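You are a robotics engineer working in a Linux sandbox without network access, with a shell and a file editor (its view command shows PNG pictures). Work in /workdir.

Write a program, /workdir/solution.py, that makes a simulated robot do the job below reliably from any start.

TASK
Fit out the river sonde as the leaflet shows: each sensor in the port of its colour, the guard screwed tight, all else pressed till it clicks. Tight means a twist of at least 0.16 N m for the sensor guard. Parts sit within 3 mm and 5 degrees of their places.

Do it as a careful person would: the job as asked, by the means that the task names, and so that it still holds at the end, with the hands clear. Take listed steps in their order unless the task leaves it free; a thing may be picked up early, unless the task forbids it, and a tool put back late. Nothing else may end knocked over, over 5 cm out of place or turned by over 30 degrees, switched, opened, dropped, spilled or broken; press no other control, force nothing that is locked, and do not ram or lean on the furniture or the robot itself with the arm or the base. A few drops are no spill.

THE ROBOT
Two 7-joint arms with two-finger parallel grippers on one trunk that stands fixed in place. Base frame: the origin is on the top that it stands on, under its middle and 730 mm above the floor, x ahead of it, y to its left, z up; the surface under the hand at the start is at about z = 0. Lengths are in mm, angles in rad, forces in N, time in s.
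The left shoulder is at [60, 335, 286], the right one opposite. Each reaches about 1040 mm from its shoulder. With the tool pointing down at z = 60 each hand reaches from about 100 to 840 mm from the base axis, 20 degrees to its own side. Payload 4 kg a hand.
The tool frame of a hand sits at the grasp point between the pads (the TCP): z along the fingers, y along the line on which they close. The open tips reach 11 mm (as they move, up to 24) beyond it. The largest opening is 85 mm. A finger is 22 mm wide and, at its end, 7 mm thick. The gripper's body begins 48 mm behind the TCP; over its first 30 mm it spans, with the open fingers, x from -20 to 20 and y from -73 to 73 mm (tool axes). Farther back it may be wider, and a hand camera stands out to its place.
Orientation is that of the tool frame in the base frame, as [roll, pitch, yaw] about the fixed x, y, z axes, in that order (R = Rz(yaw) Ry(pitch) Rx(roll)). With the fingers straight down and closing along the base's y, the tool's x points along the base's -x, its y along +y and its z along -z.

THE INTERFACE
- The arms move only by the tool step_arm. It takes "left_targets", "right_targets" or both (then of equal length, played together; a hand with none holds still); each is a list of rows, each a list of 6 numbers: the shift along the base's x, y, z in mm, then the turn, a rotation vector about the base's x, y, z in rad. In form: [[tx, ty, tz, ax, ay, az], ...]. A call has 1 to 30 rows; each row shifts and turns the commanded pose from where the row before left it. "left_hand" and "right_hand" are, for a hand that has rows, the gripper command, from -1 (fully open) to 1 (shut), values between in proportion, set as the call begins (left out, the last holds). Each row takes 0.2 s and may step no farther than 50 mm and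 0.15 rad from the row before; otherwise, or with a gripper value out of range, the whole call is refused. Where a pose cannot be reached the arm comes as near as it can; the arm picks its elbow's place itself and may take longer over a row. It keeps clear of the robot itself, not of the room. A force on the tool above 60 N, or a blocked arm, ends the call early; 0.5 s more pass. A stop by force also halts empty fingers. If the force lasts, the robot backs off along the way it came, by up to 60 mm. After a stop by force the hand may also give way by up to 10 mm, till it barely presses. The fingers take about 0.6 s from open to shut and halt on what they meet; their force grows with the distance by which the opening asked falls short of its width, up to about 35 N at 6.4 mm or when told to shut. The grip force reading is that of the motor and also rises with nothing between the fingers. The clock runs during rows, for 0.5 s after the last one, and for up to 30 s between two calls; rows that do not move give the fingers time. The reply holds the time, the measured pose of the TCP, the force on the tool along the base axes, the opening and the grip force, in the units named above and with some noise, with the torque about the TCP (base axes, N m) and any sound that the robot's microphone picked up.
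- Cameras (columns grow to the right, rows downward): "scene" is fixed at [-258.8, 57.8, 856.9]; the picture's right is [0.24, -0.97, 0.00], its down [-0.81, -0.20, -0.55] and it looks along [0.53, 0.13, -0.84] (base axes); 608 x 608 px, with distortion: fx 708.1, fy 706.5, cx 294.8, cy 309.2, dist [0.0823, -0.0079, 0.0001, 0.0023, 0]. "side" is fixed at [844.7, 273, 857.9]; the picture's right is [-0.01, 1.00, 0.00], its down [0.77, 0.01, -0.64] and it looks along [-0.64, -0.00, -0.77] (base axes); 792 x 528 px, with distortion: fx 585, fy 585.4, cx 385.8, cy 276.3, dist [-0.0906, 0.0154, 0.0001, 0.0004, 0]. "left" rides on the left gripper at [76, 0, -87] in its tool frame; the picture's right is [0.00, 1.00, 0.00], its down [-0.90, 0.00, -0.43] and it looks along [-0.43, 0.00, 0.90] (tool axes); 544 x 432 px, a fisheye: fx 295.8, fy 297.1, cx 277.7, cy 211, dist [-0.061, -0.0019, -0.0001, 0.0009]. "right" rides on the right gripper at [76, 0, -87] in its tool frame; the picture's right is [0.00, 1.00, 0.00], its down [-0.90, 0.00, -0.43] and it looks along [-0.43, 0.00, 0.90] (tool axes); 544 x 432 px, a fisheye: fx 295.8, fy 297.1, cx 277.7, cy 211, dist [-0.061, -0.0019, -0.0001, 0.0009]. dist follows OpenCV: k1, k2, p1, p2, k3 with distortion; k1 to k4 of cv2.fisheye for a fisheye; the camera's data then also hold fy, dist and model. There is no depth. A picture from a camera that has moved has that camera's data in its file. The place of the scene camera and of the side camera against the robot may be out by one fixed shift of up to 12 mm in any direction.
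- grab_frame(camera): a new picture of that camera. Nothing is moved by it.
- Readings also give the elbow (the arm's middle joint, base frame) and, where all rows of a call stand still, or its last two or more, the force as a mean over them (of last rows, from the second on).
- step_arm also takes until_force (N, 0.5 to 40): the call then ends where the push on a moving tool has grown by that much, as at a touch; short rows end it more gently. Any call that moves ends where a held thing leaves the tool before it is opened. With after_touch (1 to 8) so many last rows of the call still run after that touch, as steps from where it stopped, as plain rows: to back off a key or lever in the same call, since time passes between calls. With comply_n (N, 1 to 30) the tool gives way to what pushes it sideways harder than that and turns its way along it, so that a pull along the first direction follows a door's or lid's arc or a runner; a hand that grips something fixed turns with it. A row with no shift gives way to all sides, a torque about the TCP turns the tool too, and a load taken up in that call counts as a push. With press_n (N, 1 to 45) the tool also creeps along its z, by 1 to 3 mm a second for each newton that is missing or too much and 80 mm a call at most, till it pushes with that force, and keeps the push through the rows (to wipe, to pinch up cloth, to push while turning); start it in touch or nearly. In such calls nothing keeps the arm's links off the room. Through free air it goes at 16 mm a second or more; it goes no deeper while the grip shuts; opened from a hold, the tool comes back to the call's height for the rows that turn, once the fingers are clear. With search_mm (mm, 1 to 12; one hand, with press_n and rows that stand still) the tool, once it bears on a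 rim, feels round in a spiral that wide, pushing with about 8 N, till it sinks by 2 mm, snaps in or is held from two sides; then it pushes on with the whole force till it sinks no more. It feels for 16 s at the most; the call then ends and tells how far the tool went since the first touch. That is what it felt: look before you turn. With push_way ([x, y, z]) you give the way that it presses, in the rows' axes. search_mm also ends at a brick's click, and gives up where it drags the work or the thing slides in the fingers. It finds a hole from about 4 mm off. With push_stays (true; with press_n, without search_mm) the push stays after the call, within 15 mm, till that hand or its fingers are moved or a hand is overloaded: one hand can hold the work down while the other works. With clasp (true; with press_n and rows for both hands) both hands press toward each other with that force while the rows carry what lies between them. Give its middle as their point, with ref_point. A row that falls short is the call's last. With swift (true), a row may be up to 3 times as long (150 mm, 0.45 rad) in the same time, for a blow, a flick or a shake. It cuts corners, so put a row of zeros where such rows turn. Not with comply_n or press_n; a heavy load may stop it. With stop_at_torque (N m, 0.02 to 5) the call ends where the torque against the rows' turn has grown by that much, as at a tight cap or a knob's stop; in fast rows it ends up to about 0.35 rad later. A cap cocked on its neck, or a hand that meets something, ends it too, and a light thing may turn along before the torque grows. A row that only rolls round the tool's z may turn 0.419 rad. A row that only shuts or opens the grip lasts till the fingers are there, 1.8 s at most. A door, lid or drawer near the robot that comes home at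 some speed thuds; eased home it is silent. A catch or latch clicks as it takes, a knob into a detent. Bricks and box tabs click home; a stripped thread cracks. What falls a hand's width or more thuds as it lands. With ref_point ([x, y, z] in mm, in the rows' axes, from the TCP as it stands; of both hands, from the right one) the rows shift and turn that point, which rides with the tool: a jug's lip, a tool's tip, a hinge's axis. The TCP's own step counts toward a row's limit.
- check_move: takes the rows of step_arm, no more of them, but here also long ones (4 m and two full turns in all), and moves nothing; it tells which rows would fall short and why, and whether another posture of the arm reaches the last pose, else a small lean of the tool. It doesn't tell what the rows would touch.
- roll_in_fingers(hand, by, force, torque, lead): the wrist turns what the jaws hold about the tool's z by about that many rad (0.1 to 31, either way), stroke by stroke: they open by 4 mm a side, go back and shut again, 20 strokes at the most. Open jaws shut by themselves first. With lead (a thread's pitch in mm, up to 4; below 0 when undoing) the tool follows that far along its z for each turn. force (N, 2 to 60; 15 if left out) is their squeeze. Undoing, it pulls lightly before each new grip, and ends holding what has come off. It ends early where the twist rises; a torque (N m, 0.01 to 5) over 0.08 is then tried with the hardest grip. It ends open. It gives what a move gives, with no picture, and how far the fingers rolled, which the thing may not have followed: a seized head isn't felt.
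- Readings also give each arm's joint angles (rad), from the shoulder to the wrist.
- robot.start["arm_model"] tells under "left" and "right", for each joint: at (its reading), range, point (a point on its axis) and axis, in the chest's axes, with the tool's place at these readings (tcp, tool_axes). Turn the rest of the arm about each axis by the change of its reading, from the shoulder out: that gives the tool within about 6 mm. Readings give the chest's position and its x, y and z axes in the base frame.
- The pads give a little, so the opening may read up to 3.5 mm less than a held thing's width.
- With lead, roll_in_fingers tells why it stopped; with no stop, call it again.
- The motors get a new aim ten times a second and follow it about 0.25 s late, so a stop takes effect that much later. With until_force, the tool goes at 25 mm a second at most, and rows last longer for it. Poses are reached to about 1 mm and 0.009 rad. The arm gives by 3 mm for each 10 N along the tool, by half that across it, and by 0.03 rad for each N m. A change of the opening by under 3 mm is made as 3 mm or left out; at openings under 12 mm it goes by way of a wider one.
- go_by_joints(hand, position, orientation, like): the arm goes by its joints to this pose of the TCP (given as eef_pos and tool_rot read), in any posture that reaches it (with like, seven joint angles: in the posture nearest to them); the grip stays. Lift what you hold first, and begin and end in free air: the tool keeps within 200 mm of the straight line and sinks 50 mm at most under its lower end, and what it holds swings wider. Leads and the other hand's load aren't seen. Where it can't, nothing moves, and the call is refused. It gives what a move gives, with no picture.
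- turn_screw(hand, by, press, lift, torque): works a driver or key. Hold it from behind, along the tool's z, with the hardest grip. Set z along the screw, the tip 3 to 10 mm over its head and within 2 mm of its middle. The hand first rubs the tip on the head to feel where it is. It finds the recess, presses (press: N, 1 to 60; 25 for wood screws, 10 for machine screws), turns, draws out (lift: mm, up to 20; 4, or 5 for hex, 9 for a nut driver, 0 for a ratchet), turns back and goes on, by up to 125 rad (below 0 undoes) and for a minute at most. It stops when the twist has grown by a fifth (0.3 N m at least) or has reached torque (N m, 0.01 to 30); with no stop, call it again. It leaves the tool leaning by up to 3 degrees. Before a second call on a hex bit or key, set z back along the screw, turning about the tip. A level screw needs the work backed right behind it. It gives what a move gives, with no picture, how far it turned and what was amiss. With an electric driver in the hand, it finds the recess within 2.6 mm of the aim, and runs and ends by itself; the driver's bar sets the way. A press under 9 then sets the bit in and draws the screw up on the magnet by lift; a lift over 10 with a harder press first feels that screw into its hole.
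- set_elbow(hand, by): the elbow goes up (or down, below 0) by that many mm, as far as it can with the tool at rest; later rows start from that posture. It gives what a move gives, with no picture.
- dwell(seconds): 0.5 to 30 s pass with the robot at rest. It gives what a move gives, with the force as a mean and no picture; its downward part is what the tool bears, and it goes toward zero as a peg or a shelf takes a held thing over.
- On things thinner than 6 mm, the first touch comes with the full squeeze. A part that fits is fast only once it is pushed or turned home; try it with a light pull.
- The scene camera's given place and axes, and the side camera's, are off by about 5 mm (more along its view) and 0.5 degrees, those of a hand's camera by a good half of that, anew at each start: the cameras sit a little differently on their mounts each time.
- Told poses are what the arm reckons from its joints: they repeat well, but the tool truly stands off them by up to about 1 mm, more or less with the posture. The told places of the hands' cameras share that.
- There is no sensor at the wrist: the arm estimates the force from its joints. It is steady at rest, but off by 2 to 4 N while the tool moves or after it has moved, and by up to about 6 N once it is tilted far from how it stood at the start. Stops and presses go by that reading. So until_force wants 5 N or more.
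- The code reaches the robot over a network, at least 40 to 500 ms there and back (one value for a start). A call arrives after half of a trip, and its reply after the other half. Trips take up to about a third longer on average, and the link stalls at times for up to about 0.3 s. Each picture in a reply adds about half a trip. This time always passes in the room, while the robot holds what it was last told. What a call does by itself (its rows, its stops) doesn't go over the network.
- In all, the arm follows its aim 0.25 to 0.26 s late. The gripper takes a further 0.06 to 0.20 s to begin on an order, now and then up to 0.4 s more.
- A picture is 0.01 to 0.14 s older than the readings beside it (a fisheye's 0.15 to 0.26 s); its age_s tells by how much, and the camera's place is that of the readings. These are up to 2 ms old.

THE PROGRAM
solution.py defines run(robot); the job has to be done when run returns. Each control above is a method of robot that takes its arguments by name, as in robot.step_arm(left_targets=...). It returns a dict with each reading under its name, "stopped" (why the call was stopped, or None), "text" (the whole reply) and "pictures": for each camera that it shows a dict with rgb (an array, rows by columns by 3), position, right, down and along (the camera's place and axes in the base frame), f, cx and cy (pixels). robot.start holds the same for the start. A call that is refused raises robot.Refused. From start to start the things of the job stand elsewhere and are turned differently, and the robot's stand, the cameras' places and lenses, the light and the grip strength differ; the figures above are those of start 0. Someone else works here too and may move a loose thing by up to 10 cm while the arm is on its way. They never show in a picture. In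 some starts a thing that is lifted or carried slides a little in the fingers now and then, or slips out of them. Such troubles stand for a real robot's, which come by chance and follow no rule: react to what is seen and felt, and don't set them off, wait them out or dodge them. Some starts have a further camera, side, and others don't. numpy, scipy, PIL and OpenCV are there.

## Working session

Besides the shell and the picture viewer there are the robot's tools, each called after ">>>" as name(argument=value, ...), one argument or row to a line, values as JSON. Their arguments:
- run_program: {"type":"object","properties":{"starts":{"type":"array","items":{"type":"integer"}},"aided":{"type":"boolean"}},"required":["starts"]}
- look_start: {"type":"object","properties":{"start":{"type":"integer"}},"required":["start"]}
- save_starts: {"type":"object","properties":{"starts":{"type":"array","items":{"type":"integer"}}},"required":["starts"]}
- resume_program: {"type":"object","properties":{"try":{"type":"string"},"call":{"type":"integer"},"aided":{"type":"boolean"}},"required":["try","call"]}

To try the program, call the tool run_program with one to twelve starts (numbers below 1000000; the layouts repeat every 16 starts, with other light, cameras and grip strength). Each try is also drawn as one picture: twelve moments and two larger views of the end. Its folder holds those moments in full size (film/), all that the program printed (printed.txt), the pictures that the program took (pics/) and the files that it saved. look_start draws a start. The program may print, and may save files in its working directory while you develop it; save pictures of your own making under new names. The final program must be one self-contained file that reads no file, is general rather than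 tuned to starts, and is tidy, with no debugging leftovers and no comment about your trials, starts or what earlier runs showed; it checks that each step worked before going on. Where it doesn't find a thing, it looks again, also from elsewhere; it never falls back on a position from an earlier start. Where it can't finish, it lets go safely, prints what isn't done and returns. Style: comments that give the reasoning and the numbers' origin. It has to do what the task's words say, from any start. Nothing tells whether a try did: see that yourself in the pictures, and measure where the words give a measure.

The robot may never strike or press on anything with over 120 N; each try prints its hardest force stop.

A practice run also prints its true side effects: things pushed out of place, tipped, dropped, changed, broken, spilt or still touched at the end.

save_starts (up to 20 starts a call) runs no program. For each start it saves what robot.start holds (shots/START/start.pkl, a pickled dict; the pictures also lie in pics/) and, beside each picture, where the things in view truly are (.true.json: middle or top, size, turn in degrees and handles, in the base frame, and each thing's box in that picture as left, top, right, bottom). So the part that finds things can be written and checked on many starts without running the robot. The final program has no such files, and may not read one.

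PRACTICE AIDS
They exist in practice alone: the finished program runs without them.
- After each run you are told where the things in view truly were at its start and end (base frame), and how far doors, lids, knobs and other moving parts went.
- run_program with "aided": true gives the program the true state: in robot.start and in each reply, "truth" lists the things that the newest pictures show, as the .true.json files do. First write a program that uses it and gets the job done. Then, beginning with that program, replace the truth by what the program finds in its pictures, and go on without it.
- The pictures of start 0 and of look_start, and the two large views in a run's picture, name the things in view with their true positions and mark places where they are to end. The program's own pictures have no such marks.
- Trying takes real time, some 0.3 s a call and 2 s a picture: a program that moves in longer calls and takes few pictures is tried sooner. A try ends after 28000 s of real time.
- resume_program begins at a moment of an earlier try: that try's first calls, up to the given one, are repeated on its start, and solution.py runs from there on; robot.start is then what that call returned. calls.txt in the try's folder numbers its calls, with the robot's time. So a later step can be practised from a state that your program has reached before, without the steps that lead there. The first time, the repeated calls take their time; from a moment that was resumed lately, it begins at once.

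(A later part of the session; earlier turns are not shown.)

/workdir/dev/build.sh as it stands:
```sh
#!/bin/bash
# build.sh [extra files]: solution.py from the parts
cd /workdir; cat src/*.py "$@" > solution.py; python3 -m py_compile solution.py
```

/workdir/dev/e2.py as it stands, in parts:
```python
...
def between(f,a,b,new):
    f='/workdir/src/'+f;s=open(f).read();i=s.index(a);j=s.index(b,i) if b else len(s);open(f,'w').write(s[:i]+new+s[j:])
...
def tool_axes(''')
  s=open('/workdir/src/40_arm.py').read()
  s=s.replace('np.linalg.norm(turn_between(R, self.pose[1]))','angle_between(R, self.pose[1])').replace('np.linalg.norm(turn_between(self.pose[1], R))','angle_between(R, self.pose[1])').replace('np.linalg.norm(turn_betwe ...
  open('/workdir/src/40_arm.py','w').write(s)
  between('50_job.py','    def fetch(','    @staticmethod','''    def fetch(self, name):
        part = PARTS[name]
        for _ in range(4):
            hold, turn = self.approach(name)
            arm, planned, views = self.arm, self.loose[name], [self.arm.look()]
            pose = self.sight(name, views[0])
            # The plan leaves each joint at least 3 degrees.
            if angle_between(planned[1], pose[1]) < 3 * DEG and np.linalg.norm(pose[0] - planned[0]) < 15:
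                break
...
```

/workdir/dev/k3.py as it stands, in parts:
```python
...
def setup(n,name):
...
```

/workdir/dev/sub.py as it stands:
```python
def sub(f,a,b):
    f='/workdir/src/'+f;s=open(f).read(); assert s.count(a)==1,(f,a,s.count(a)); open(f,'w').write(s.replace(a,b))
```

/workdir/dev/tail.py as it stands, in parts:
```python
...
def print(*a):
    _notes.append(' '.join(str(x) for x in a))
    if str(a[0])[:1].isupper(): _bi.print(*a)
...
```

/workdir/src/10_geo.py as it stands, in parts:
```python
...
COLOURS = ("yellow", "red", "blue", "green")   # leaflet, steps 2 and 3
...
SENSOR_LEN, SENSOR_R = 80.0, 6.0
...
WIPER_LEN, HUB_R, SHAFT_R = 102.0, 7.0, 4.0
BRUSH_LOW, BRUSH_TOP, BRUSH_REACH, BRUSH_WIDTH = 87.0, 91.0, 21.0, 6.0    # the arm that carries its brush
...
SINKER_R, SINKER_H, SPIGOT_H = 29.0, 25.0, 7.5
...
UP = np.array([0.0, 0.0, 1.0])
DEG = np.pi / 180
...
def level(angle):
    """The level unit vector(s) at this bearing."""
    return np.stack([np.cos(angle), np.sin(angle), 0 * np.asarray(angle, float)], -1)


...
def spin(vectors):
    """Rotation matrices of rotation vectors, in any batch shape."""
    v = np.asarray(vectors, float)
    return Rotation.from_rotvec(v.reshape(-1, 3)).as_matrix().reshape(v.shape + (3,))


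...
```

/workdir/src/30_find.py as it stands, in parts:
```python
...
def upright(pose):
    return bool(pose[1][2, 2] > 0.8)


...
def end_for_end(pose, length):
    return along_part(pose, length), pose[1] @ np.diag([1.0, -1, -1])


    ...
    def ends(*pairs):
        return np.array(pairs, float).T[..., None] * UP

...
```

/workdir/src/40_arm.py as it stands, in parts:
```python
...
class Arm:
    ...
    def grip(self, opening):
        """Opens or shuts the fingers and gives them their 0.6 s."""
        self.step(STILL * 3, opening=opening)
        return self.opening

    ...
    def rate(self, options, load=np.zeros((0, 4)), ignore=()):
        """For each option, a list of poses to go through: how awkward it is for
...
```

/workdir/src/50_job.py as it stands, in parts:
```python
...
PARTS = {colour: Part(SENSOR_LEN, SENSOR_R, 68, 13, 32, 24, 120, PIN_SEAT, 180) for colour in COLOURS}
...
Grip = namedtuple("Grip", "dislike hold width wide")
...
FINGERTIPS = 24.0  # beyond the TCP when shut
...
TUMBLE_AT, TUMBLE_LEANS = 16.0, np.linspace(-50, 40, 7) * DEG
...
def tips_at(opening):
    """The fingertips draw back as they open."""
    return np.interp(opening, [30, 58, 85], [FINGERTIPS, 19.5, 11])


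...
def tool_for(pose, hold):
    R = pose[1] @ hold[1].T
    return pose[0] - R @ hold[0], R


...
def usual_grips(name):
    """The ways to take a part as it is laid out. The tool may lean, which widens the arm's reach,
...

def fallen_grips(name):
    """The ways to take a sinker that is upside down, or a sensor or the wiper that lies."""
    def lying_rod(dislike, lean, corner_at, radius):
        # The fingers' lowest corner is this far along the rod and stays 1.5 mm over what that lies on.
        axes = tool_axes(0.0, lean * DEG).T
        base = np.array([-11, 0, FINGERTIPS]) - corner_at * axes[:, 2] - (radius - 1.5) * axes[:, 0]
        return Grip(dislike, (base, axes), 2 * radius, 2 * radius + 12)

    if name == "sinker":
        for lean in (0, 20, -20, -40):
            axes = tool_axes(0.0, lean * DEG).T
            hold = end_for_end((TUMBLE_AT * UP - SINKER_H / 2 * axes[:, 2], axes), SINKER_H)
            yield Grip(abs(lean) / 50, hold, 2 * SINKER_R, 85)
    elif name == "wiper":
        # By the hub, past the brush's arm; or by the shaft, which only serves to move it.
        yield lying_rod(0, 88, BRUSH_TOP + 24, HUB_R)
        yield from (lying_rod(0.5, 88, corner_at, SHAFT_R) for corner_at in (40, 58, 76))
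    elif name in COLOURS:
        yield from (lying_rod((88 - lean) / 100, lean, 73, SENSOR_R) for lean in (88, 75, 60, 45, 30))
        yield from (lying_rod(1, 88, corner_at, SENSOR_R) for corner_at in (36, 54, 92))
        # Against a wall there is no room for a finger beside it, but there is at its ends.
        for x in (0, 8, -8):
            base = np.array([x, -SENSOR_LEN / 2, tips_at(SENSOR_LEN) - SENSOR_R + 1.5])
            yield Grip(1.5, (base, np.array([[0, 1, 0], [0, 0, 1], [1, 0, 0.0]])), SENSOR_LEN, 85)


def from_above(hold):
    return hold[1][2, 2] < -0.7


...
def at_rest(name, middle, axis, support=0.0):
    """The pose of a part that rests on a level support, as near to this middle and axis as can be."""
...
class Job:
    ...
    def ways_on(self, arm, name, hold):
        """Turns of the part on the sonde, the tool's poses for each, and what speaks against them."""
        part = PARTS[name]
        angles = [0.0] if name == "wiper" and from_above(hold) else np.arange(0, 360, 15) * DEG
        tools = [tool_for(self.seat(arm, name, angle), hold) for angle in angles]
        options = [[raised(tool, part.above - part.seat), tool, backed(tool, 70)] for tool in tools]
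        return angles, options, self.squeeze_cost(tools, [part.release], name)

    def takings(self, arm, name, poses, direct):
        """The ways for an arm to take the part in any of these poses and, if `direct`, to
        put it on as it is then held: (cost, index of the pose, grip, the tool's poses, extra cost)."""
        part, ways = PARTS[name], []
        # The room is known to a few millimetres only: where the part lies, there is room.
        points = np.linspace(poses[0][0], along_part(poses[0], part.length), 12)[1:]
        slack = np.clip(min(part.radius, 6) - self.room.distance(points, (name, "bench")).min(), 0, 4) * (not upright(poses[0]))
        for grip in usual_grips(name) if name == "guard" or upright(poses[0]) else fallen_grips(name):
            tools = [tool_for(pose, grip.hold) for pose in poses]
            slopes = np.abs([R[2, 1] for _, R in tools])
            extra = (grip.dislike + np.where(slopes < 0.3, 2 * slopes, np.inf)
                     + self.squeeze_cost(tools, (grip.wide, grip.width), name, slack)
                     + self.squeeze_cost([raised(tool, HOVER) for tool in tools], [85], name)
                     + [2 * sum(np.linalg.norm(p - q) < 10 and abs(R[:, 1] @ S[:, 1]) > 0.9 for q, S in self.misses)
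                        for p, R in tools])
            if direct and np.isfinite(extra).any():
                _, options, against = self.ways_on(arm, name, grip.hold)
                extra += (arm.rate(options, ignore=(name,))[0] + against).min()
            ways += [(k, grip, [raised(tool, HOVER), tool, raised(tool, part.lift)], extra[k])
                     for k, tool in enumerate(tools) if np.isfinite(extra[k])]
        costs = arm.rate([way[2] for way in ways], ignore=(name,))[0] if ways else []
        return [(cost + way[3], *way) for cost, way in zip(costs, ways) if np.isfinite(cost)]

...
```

View /workdir/dev/o.png

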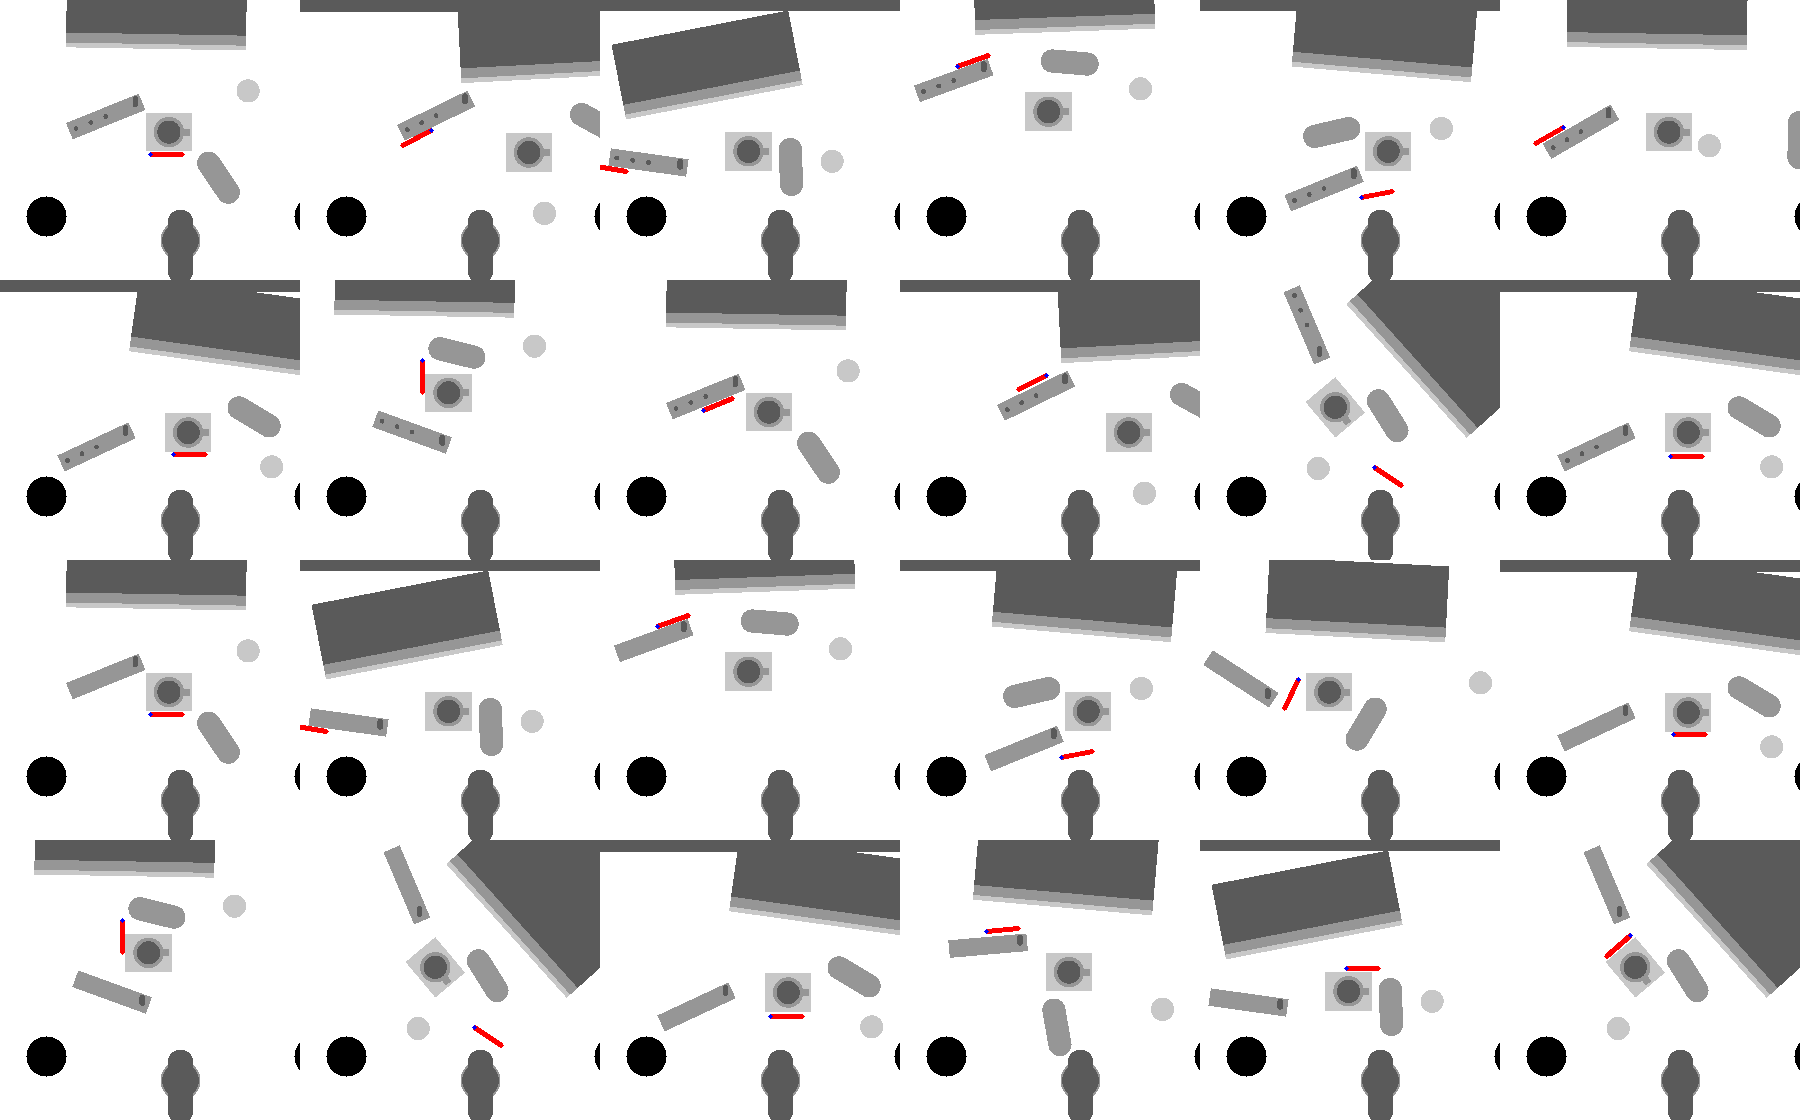

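```bash
cd /workdir/dev && export OMP_NUM_THREADS=1; python3 - <<'E'
from sub import sub
from e2 import between
between('50_job.py','def fallen_grips(','def from_above(','''def lying_grip(dislike, lean, corner_at, radius):
    """On a rod that lies: the fingers' lowest corner is this far along it, 1.5 mm over what it lies on."""
    axes = tool_axes(0.0, lean * DEG).T
    base = np.array([-11, 0, FINGERTIPS]) - corner_at * axes[:, 2] - (radius - 1.5) * axes[:, 0]
    return Grip(dislike, (base, axes), 2 * radius, 2 * radius + 12)


def fitting_grips(name, pose):
    """The grips in which a part can be put on."""
    if name == "guard" or upright(pose):
        return list(usual_grips(name))
    if name == "wiper":
        return [lying_grip(0, 88, BRUSH_TOP + 24, HUB_R)]      # by the hub, past the brush's arm
    return [lying_grip((88 - lean) / 100, lean, 73, SENSOR_R) for lean in (88, 75, 60, 45, 30) if name in COLOURS]


def moving_grips(name, pose):
    """These and others, which only serve to move it."""
    grips = fitting_grips(name, pose)
    if upright(pose):
        return grips
    if name == "sinker":
        return [Grip(abs(lean) / 50, end_for_end((TUMBLE_AT * UP - SINKER_H / 2 * axes[:, 2], axes), SINKER_H), 2 * SINKER_R, 85)
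                for lean in (0, 20, -20, -40) for axes in [tool_axes(0.0, lean * DEG).T]]
    if name != "guard":
        grips = [lying_grip((88 - lean) / 100, lean, corner_at, SHAFT_R if name == "wiper" else SENSOR_R)
                 for lean in (88, 65, 45) for corner_at in (36, 56, 76)] + grips
    if name in COLOURS:
        # Against a wall there is no room for a finger beside it, but there is at its ends. The
        # fingers then stand off from the wall, or also lean away from it and from what stands there.
        for side, lean in ((0, 0), (1, 0), (-1, 0), (1, 12), (-1, 12)):
            axes = spin([0, side * lean * DEG, 0]) @ np.array([[0, 1, 0], [0, 0, 1], [1, 0, 0.0]])
            corner = np.array([-11 * side, -SENSOR_LEN / 2, tips_at(SENSOR_LEN)])
            base = corner - (SENSOR_R - 1.5) * axes[:, 0] + 18 * side * axes[:, 1]
            grips.append(Grip(1 + lean / 20, (base, axes), SENSOR_LEN, 85))
    return grips + [grip._replace(hold=end_for_end(grip.hold, PARTS[name].length)) for grip in grips
                    if grip.width != 2 * HUB_R]


''')
sub('50_job.py','''for grip in usual_grips(name) if name == "guard" or upright(poses[0]) else fallen_grips(name):''','''for grip in (fitting_grips if direct else moving_grips)(name, poses[0]):''')
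E
./build.sh; python3 - <<'E'
from k3 import *
np.set_printoptions(precision=1,suppress=True)
# geometry of the end pinches: finger corners in the rod's (across, up) plane
for g in S.moving_grips('red',S.at_rest('red',np.zeros(3),S.level(0.)))[14:19]:
    p,R=S.tool_for(S.at_rest('red',np.zeros(3),S.level(0.)),g.hold);print([ (p+R@[x,40,S.tips_at(80)]) for x in(-11,11)],R[:,2].round(2))
for n in range(16):
  out=[]
  for name in('yellow','red','blue','green','wiper'):
    job,F=setup(n,name);s=''
    for a in job.arms:
        for g in S.fitting_grips(name,S.at_rest(name,np.zeros(3),S.level(0.))):
            _,o,ag=job.ways_on(a,name,g.hold);c=(a.rate(o,ignore=(name,))[0]+ag).min();s+='%d'%min(c,9) if np.isfinite(c) else '-'
        s+=' '
    out.append(s)
  print(n,'| '.join(out))
E
python3 k3.py 48 yellow green wiper guard sinker
```

```text
[array([ 40. , -11. ,   1.5]), array([40. , 11. ,  1.5])] [ 0.  0. -1.]
[array([ 40. , -18. ,   1.5]), array([40. ,  4. ,  1.5])] [ 0.  0. -1.]
[array([40. , -4. ,  1.5]), array([40. , 18. ,  1.5])] [ 0.  0. -1.]
[array([ 40. , -18. ,   1.5]), array([40. ,  3.5, -3.1])] [ 0.  -0.2 -1. ]
[array([40. , -3.5, -3.1]), array([40. , 18. ,  1.5])] [ 0.   0.2 -1. ]
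0 -2000 10000 | ---00 20000 | -1000 -1110 | -2100 ----- | - 0 
1 10000 -1000 | ---10 -1000 | -2000 --000 | ----1 --000 | 0 0 
2 10000 -1000 | ---20 -1000 | --100 -2000 | ----1 -2000 | 0 0 
3 21000 -1000 | -2000 -2000 | 22100 --100 | ----- ----- | 1 0 
4 10000 00000 | 11100 00000 | -2000 -0000 | ----0 10000 | 0 0 
5 10000 -1000 | ----0 -1100 | --100 -2100 | ----0 --100 | 0 - 
6 -2000 00000 | ---00 00000 | -1000 10110 | -2100 ----- | - 0 
7 10000 10000 | 11100 11000 | -1000 10000 | ----0 10000 | 0 0 
8 -1000 -0000 | ---10 -0000 | -1100 ----1 | ---10 -2210 | - 0 
9 10000 --000 | --100 --000 | -2100 --100 | ----- ----0 | 0 1 
10 00000 10000 | ---00 10000 | -2100 --000 | ---00 --000 | 0 0 
11 00000 -1000 | ---10 --000 | -2000 -1000 | ----1 -2000 | 0 0 
12 -1000 10000 | -2100 10000 | -2100 --100 | ----- ----0 | - 0 
13 00000 00000 | 11100 00000 | --100 10000 | ----0 10000 | 0 0 
14 10000 10000 | -2100 10000 | -2100 --100 | ----- ----0 | 0 0 
15 00000 -1000 | ---10 --100 | --000 -1000 | ----1 -2000 | 0 0 
yellow D-A-AAD-DAE---DAD-E-DDADDAAD-AA-AEADD--EEDDA-D-- {'D': 15, 'A': 13, 'E': 5, '-': 15}
green D-AEDAA-DA-E--AAD-EEDAADAAAA-AA-AAAAD--EEDDA-D-- {'D': 10, 'A': 19, 'E': 6, '-': 13}
wiper D-ADD-DDA-D----AA-A-ADADADAD-A--ADADD-----DA-D-- {'D': 15, 'A': 13, 'E': 0, '-': 20}
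guard D-D-D-D---D--D-AD-D--D-DDDDD-D---DDDDDDDDDDADDA- {'D': 27, 'A': 3, 'E': 0, '-': 18}
sinker AAAAAAAAA-AAAAAAAAAAAAAAAAAAAAAAAAAAAAAAAAAAAAAA {'D': 0, 'A': 47, 'E': 0, '-': 1}
```

```bash
cd /workdir; ls; ls dev src dev/versions; wc -l src/*; cat dev/build.sh; cat dev/tail.py; cat dev/drop.py
```

```text
__pycache__
dev
pics
runs
shots
solution.py
src
start0
dev:
am1.py
base.py
build.sh
cam0.py
drop.py
e1.py
e2.py
e3.py
e4.py
e5.py
e6.py
eps.py
exp.py
fake.py
fdata.pkl
fdata.py
fit0.py
gdata.pkl
gdata.py
k2.py
k3.py
kin.py
kin0.py
kin1.py
kin1000.txt
lay.py
layouts.pkl
leaf.png
lib0.py
logs.py
o.png
off.py
parts.png
replay.py
s.txt
sc0.png
sc1.png
sc2.png
sc3.png
sdata.pkl
slips.py
sub.py
summ.py
t1.py
t10.py
t11.py
t12.py
t13.py
t14.py
t15.py
t16.py
t17.py
t18.py
t19.py
t2.py
t20.py
t21.py
t22.py
t23.py
t24.py
t25.py
t26.py
t27.py
t3.py
t4.py
t5.py
t6.py
t7.py
t8.py
t9.py
tail.py
versions

dev/versions:
013.py
014.py
014b.py
015.py
017.py

src:
10_geo.py
20_view.py
30_find.py
40_arm.py
50_job.py
  115 src/10_geo.py
  217 src/20_view.py
  282 src/30_find.py
  408 src/40_arm.py
  764 src/50_job.py
 1786 total
#!/bin/bash
# build.sh [extra files]: solution.py from the parts
cd /workdir; cat src/*.py "$@" > solution.py; python3 -m py_compile solution.py

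# ---- development only: records every call, and keeps the chatter in a file ----
import pickle as _pk, traceback as _tb, builtins as _bi
_notes=[]
def print(*a):
    _notes.append(' '.join(str(x) for x in a))
    if str(a[0])[:1].isupper(): _bi.print(*a)
class _Rec:
    def __init__(s, r): s._r=r; s.start=r.start; s.Refused=r.Refused; s.log=[('start',{},r.start)]
    def __getattr__(s, n):
        f=getattr(s._r,n)
        def g(**k):
            try: rep=f(**k)
            except s._r.Refused as e:
                s.log.append((n,k,{'refused':str(e)})); raise
            s.log.append((n,k,rep)); _notes.append(len(s.log)-1); return rep
        return g
_run=run
def run(robot):
    r=_Rec(robot)
    try: _run(r)
    except Exception: _bi.print(_tb.format_exc()[-900:])
    finally:
        _pk.dump(r.log,open('log.pkl','wb'))
        i=0
        with open('notes.txt','w') as f:
            for n in _notes:
                if isinstance(n,int): i=n
                else: f.write('%d %s\n'%(i,n))

# ---- development only: drop each part somewhere on its way, and look at it ----
def _work(self):
    views = self.first_look()
    for arm in self.arms[::-1]:
        views += self.measure_sonde(arm)
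    self.take_stock(views)
    g=np.random.default_rng(int(abs(sum(self.arm.robot.start['left_eef_pos']))*1000+views[0].f[0]*100))
    for name in PARTS:
        try:
            if name in ('guard','sinker'): self.seek(name)
            self.fetch(name)
            arm=self.arm
            angles, options, against = self.ways_on(arm, name, self.hold)
            st=arm.step
            def cut(rows,opening=None,**k):
                n=int(g.integers(0,len(rows)-1)); arm.step=st
                if n: st(rows[:n])
                r=st(rows[n:n+3],opening=PARTS[name].wide); st(STILL*6)
                print("drop",name,n,len(rows),arm.pose[0].round())
                raise Trouble("dropped")
            arm.step=cut
            arm.go_to_best(options, np.minimum(against, 5))
        except Trouble as t:
            self.arm.__dict__.pop('step',None)
            print('t',t)
            self.hold, self.arm.load = None, OPEN_FINGERS
            self.arm.move(at_height(self.arm.pose[0], max(self.arm.pose[0][2], 290)))
            T=[t for t in self.arm.readings.get('truth',[]) if _N.get(t['name'])==name]
            if T:
                print("Fell",name,T[0]['centre'],T[0]['yaw'],T[0]['tilt'])
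                vs=[]
                try:
                    for k in range(3): vs.append(self.look_at(self.arm,at_height(T[0]['centre'],10),300,unlike=vs)); print('fallen',name)
                except Trouble: pass
            else: print("Fell",name,'unseen')
_N={'optical sensor':'yellow','turbidity sensor':'red','pH sensor':'blue','conductivity sensor':'green','sensor wiper':'wiper','sensor guard':'guard','steel sinker':'sinker'}
Job.work=_work
```

```bash
cd /workdir; cat src/10_geo.py src/20_view.py
```

```text
import itertools
from collections import namedtuple

import cv2
import numpy as np
from scipy.ndimage import gaussian_filter, gaussian_filter1d, map_coordinates
from scipy.optimize import least_squares
from scipy.spatial.distance import cdist
from scipy.spatial.transform import Rotation

# --------------------------------------------------------------------------
# Sizes in mm, measured on the parts with the hand cameras and by touch. The
# bench top is z = 0.
# --------------------------------------------------------------------------
COLOURS = ("yellow", "red", "blue", "green")   # leaflet, steps 2 and 3
FACE_Z = 83.0             # the sonde's face, which carries the ports
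PORT_R = 15.56            # from the sonde's axis to a coloured port: they form a 22 mm square
RING_R, RING_Z = 7.0, 84.0   # outer radius and top of a port's coloured ring
PORT_DEPTH = 10.0         # a pin's tip sinks this far when it is home
PLATE_Z, PLATE_HALF = 12.0, (48.5, 58.0)   # the plate under the sonde
CLAMP_R, CLAMP_Z, LUG_REACH = 38.0, 40.0, 52.0
HOLDER_Z, HOLDER_HALF = 37.0, (98.0, 22.0)
HOLDER_FLOOR = 7.0        # bottom of the holder's holes
HOLDER_PITCH = 40.0
SENSOR_LEN, SENSOR_R = 80.0, 6.0
SLEEVE = (28.8, 74.9)     # the coloured sleeve, from the pin's tip; the black cap follows
WIPER_LEN, HUB_R, SHAFT_R = 102.0, 7.0, 4.0
BRUSH_LOW, BRUSH_TOP, BRUSH_REACH, BRUSH_WIDTH = 87.0, 91.0, 21.0, 6.0    # the arm that carries its brush
WIPER_SLOPE = 0.039       # rad: lying, it rests on its hub and on its thinner pin
WIPER_SAG = 0.023         # rad: the brush's weight tips the wiper that way as far as its hole allows
GUARD_LEN, GUARD_R, RIB_R = 122.0, 29.0, 29.5   # the ribs on its bands make its outline
THREAD_BAND, TOP_BAND = 30.0, 24.0   # the guard's closed ends: the longer one is threaded
GUARD_REST_Z = 74.0       # its foot when it lies on the start of the thread
GUARD_HOME_Z = 68.0       # and on the sonde's shoulder, three turns later
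THREAD_PITCH = 2.0
SINKER_R, SINKER_H, SPIGOT_H = 29.0, 25.0, 7.5
SINKER_FACE_R, SPIGOT_FACE_R = 25.0, 23.0     # its flat faces, within their chamfers
LEAFLET_W, LEAFLET_H, LEAFLET_LEAN, LEAFLET_DEPTH = 420.0, 265.0, 0.5, 193.0

# The trunk: a foot, a plate on it and a pole that leans back; (end, end, radius).
TRUNK = (((0, 0, 0), (0, 0, 60), 50), ((-75, 0, 100), (45, 0, 100), 38),
         ((0, 0, 105), (-225, 0, 1000), 28))

UP = np.array([0.0, 0.0, 1.0])
DEG = np.pi / 180


class Trouble(Exception):
    """A step went wrong in a way that a fresh look and another try may mend."""


def unit(v):
    v = np.asarray(v, float)
    return v / np.maximum(np.linalg.norm(v, axis=-1, keepdims=True), 1e-9)


def wrap(angle):
    return (angle + np.pi) % (2 * np.pi) - np.pi


def level(angle):
    """The level unit vector(s) at this bearing."""
    return np.stack([np.cos(angle), np.sin(angle), 0 * np.asarray(angle, float)], -1)


def bearing(v):
    return np.arctan2(v[1], v[0])


def at_height(p, z):
    return np.array([p[0], p[1], z], float)


def spin(vectors):
    """Rotation matrices of rotation vectors, in any batch shape."""
    v = np.asarray(vectors, float)
    return Rotation.from_rotvec(v.reshape(-1, 3)).as_matrix().reshape(v.shape + (3,))


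def turn_between(a, b):
    """The rotation vector(s), in base axes, from orientation a to b."""
    m = b @ np.swapaxes(a, -1, -2)
    return Rotation.from_matrix(m.reshape(-1, 3, 3)).as_rotvec().reshape(m.shape[:-1])


def angle_between(a, b):
    return np.linalg.norm(turn_between(a, b))


def tool_axes(heading, lean=0.0):
    """Fingers down and closing level; the camera looks toward `heading`, and
    the fingers lean that way by `lean` (at 90 degrees the camera is beneath)."""
    return spin(UP * heading) @ spin([0, -lean, 0]) @ np.diag([-1.0, 1.0, -1.0])


def in_hand(tool, pose):
    """A pose (place, axes) as seen in the tool's axes."""
    return tool[1].T @ (pose[0] - tool[0]), tool[1].T @ pose[1]


def in_room(tool, hold):
    return tool[0] + tool[1] @ hold[0], tool[1] @ hold[1]


def across(axis):
    """Two unit vectors square to the axis and to each other."""
    a = unit(np.cross(axis, UP if abs(axis[2]) < 0.9 else [1.0, 0, 0]))
    return a, np.cross(axis, a)


def to_segment(points, a, b):
    a, d = np.asarray(a, float), np.subtract(b, a, dtype=float)
    t = np.clip((points - a) @ d / max(d @ d, 1e-9), 0, 1)
    return np.linalg.norm(points - a - t[..., None] * d, axis=-1)


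# --------------------------------------------------------------------------
# Pictures. Only the hand cameras are used: they can be taken to wherever a
# thing is, and their errors are those of the arm that has to reach it.
# --------------------------------------------------------------------------
CAMERA = np.array([76.0, 0.0, -87.0])     # in tool axes
# Half of the open gripper's outline, with a margin, in focal lengths from the picture's middle.
GRIPPER_OUTLINE = np.array([[0, 0.52], [0.21, 0.52], [0.34, 0.46], [0.28, 0.3], [0.28, 0.1], [0.43, 0.1],
                            [0.57, 0.27], [0.74, 0.29], [1.0, 0.55], [1.0, 0.8], [0, 0.8]])
# Where the four colours lie on the colour wheel once the bench is balanced to grey.
HUES = {"red": 0 * DEG, "yellow": 45 * DEG, "green": 136 * DEG, "blue": -134 * DEG}
WHEEL = np.array([[2, -1, -1] / np.sqrt(6), [0, 1, -1] / np.sqrt(2)])


# Features: each takes pixels in units of the bench's colour.
def light(rgb):
    return rgb.mean(-1)


def dark(rgb):
    """1 for black plastic, 0 for the bench even in shadow (over 0.7 of its usual light)."""
    return np.clip((0.72 - light(rgb)) / 0.3, 0, 1)


def cream(rgb):
    """Paper and the wiper's head are lighter and yellower than anything grey."""
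    return np.log(light(rgb) + 0.05) + 3 * (rgb[..., 0] - rgb[..., 2]) / (light(rgb) + 0.15)


def grain(rgb):
    """Steel is lighter than the bench from one side and darker from another, so only the
    direction of its edges is used: the cosine and sine of twice the angle across them."""
    dy, dx = np.gradient(cv2.GaussianBlur(np.log(light(rgb) + 0.05), (0, 0), 0.8))
    return np.stack([dx * dx - dy * dy, 2 * dx * dy], -1) / (dx * dx + dy * dy + 0.012 ** 2)[..., None]


def tinted(colour):
    """Linear in the pixel, so that a blurred edge stays where it is."""
    way = level(HUES[colour])[:2] @ WHEEL
    return lambda rgb: rgb @ way


def coloured(colour):
    """1 for this colour, 0 for grey and for hues over 34 degrees away."""
    def feature(rgb):
        along, aside = (rgb @ (level(HUES[colour] + k * np.pi / 2)[:2] @ WHEEL) for k in (0, 1))
        return np.clip((along - 1.5 * np.abs(aside)) / (light(rgb) + 0.15) / 0.35, 0, 1)
    return feature


# What makes an edge: a feature, its least fall per pixel, and whether a rise will do as well.
Edge = namedtuple("Edge", "feature least either_way", defaults=[False])


class View:
    """A hand camera's picture, and the way between places and pixels."""

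    def __init__(self, picture, arm):
        # The picture's own place wanders by a millimetre against the tool's, so
        # the camera is taken to ride rigidly on the tool as that is read.
        self.arm, self.tool = arm, arm.pose
        self.told_place, self.told_axes = in_room(self.tool, arm.camera)
        self.f = np.array([picture["f"], picture["fy"]])
        self.middle = np.array([picture["cx"], picture["cy"]])
        self.dist = picture["dist"]
        rgb = np.asarray(picture["rgb"], np.float32)
        self.clear = np.zeros(rgb.shape[:2], np.uint8)
        cv2.circle(self.clear, tuple(self.middle.astype(int).tolist()), int(0.96 * self.f[0]), 1, -1)
        for side in (1, -1):
            cv2.fillPoly(self.clear, [(GRIPPER_OUTLINE * [side, 1] * self.f + self.middle).astype(np.int32)], 0)
        self.rgb = rgb / np.maximum(np.median(rgb[self.clear > 0], axis=0), 1)

    @property
    def place(self):
        return self.told_place + self.told_axes @ self.arm.mount[:3]

    def pixels(self, points):
        q = (np.asarray(points, float) - self.place) @ (self.told_axes @ spin(self.arm.mount[3:]))
        r = np.hypot(q[..., 0], q[..., 1]) + 1e-9
        angle = np.minimum(np.arctan2(r, q[..., 2]), 1.6)
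        radius = angle * np.polyval(list(self.dist[::-1]) + [1], angle ** 2)
        return q[..., :2] * (radius / r)[..., None] * self.f + self.middle

    def at(self, pixels, picture=None):
        """The colours, or a feature's values, at rows and columns of pixels, and whether each is in the clear."""
        u, v = np.moveaxis(pixels.astype(np.float32), -1, 0)
        return (cv2.remap(self.rgb if picture is None else picture, u, v, cv2.INTER_LINEAR, borderMode=cv2.BORDER_REPLICATE),
                cv2.remap(self.clear, u, v, cv2.INTER_NEAREST) > 0)

    def hide(self, points):
        """Strikes the convex body with these points on its outline off the picture."""
        pixels = self.pixels(points).reshape(-1, 2)
        pixels = pixels[np.linalg.norm((pixels - self.middle) / self.f, axis=1) < 1.25]
        if len(pixels) > 2:
            cv2.fillConvexPoly(self.clear, cv2.convexHull(pixels.astype(np.int32)), 0)

    def hide_ball(self, centre, radius):
        self.hide(circle(centre, unit(centre - self.place), radius, 12)[0])

    def edges(self, edge, points, outward, reach):
        """Searches up to `reach` pixels across an outline for the steepest fall of a
        feature: the pixels found, the ways searched and where there was an edge."""
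        start = self.pixels(points)
        way = unit(self.pixels(points + 0.2 * outward) - start)
        steps = np.arange(-reach - 2, reach + 2.01, 0.25)
        line, beside = start[:, None] + steps[:, None] * way[:, None], way[:, None, ::-1] * [1, -1]
        profile = edge.feature(np.mean([self.at(line + k * beside)[0] for k in (-1, 0, 1)], axis=0))
        fall = -4 * gaussian_filter1d(profile, 3, axis=1, order=1, mode="nearest")
        fall = np.abs(fall) if edge.either_way else fall
        rows, k = np.arange(len(start)), 8 + fall[:, 8:-8].argmax(1)
        before, peak, after = fall[rows, k - 1], fall[rows, k], fall[rows, k + 1]
        shift = steps[k] + 0.25 * np.clip(0.5 * (before - after) / np.minimum(before - 2 * peak + after, -1e-9), -1, 1)
        inside = ((start > 3) & (start < np.array(self.clear.shape[::-1]) - 4)).all(1)
        return start + shift[:, None] * way, way, inside & (peak > edge.least) & (peak >= np.maximum(before, after))


# Outlines: points, and at each a way that leads out of the region.
def circle(centre, axis, radius, n=36):
    a, b = across(axis)
    angles = np.linspace(0, 2 * np.pi, n, endpoint=False)[:, None]
    radial = np.cos(angles) * a + np.sin(angles) * b
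    return centre + radius * radial, radial


def facing(eye, base, axis, radius, share):
    """Ways out from a cylinder's axis to the side that the eye sees; a share of 1 or -1 gives its edges."""
    to_eye = eye - base - ((eye - base) @ axis) * axis
    angles = np.arccos(min(radius / np.linalg.norm(to_eye), 0.99)) * np.asarray(share, float)[:, None]
    return np.cos(angles) * unit(to_eye) + np.sin(angles) * np.cross(axis, unit(to_eye))


def flanks(eye, base, axis, radius, low, high, n=14):
    radial = np.repeat(facing(eye, base, axis, radius, [-1, 1]), n, axis=0)
    return base + np.tile(np.linspace(low, high, n), 2)[:, None] * axis + radius * radial, radial


def arc(eye, base, axis, radius, height, outward, n=11, far=False):
    """The near (or far) half of a cylinder's rim; the region ends there along outward * axis."""
    radial = facing(eye, base, axis, radius, np.linspace(-0.7, 0.7, n)) * (-1 if far else 1)
    return base + height * axis + radius * radial, np.tile(outward * axis, (n, 1))


def line(a, b, outward, n=8):
    return np.linspace(a, b, n), np.tile(outward, (n, 1))


def fit(outlines, spread, reaches):
    """Moves a model's outlines onto the edges in the pictures. outlines(x) lists
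    (view, edge, points, ways out); x is expected to be zero, give or take
    `spread`. Returns x and the share of the outlines that lies on an edge."""
    spread = np.asarray(spread, float)
    x = np.zeros(len(spread))
    for reach in reaches:
        found = [view.edges(*outline, reach) for view, *outline in outlines(x)]
        pixels, ways, sharp = (np.concatenate(column) for column in zip(*found))

        def gaps(x):
            model = np.vstack([view.pixels(points) for view, _, points, _ in outlines(x)])
            return ((model - pixels) * ways).sum(1)

        def costs(x):
            # Neighbouring points share their errors, so each counts as good to a
            # pixel only, and one that has found some other edge counts for little.
            gap = gaps(x)[sharp]
            return np.r_[gap / (1 + (gap / (0.3 * reach)) ** 2) ** 0.35, x / spread]

        x = least_squares(costs, x, x_scale=spread, max_nfev=12).x
    return x, np.mean(sharp & (np.abs(gaps(x)) < 1))


class Area:
    """A grid over the bench, on which the views vote for a thing's place."""

    def __init__(self, views, middle=(320, 60), reach=(420, 560), margin=0, cell=2.0):
        """A thing's middle is sought within `reach`; the grid goes on by `margin` for the rest of it."""
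        self.views, self.cell = views, cell
        x, y = np.meshgrid(*(np.arange(-r - margin, r + margin, cell) for r in np.broadcast_to(reach, 2)))
        self.points = np.stack([x + middle[0], y + middle[1], 0 * x], -1)
        self.free = (np.abs(np.stack([x, y], -1)) <= reach).all(-1)
        self.seen = {}

    def layer(self, feature, z):
        """A feature at this height, averaged over the views. Only what truly is at that
        height coincides in all of them; a lone witness among several counts for less."""
        if z not in self.seen:
            self.seen[z] = [view.at(view.pixels(self.points + z * UP)) for view in self.views]
        total = sum((feature(rgb).T * clear.T).T for rgb, clear in self.seen[z])
        count = sum(clear.astype(np.float32) for _, clear in self.seen[z])
        return (total.T / np.maximum(count, min(len(self.views), 1.5)).T).T.astype(np.float32)

    def match(self, stencils, angles=(0.0,), blur=2.0):
        """The score, place and angle at which the stencils gather the most.
        Each is a layer, followed by pairs of points and their weight in all."""
        best = (-np.inf, None, None)
        for angle in angles:
            score = 0
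            for layer, *parts in stencils:
                points = np.vstack([points for points, _ in parts])
                weights = np.concatenate([np.ones(len(points)) * weight / len(points) for points, weight in parts])
                cells = np.round(points @ spin(UP * angle).T / self.cell).astype(int)
                half = np.abs(cells).max(0)
                kernel = np.zeros((2 * half[1] + 1, 2 * half[0] + 1), np.float32)
                np.add.at(kernel, (cells[:, 1] + half[1], cells[:, 0] + half[0]), weights)
                score = score + cv2.filter2D(layer, -1, kernel, borderType=cv2.BORDER_CONSTANT)
            score = np.where(self.free, cv2.GaussianBlur(score, (0, 0), blur / self.cell), -1)
            k = np.unravel_index(score.argmax(), score.shape)
            best = max(best, (float(score[k]), self.points[k], angle), key=lambda b: b[0])
        return best


def patch(xs, ys):
    return np.array([(x, y, 0.0) for x in xs for y in ys])


def ring(radius, n=12):
    return circle(np.zeros(3), UP, radius, n)[0]
```

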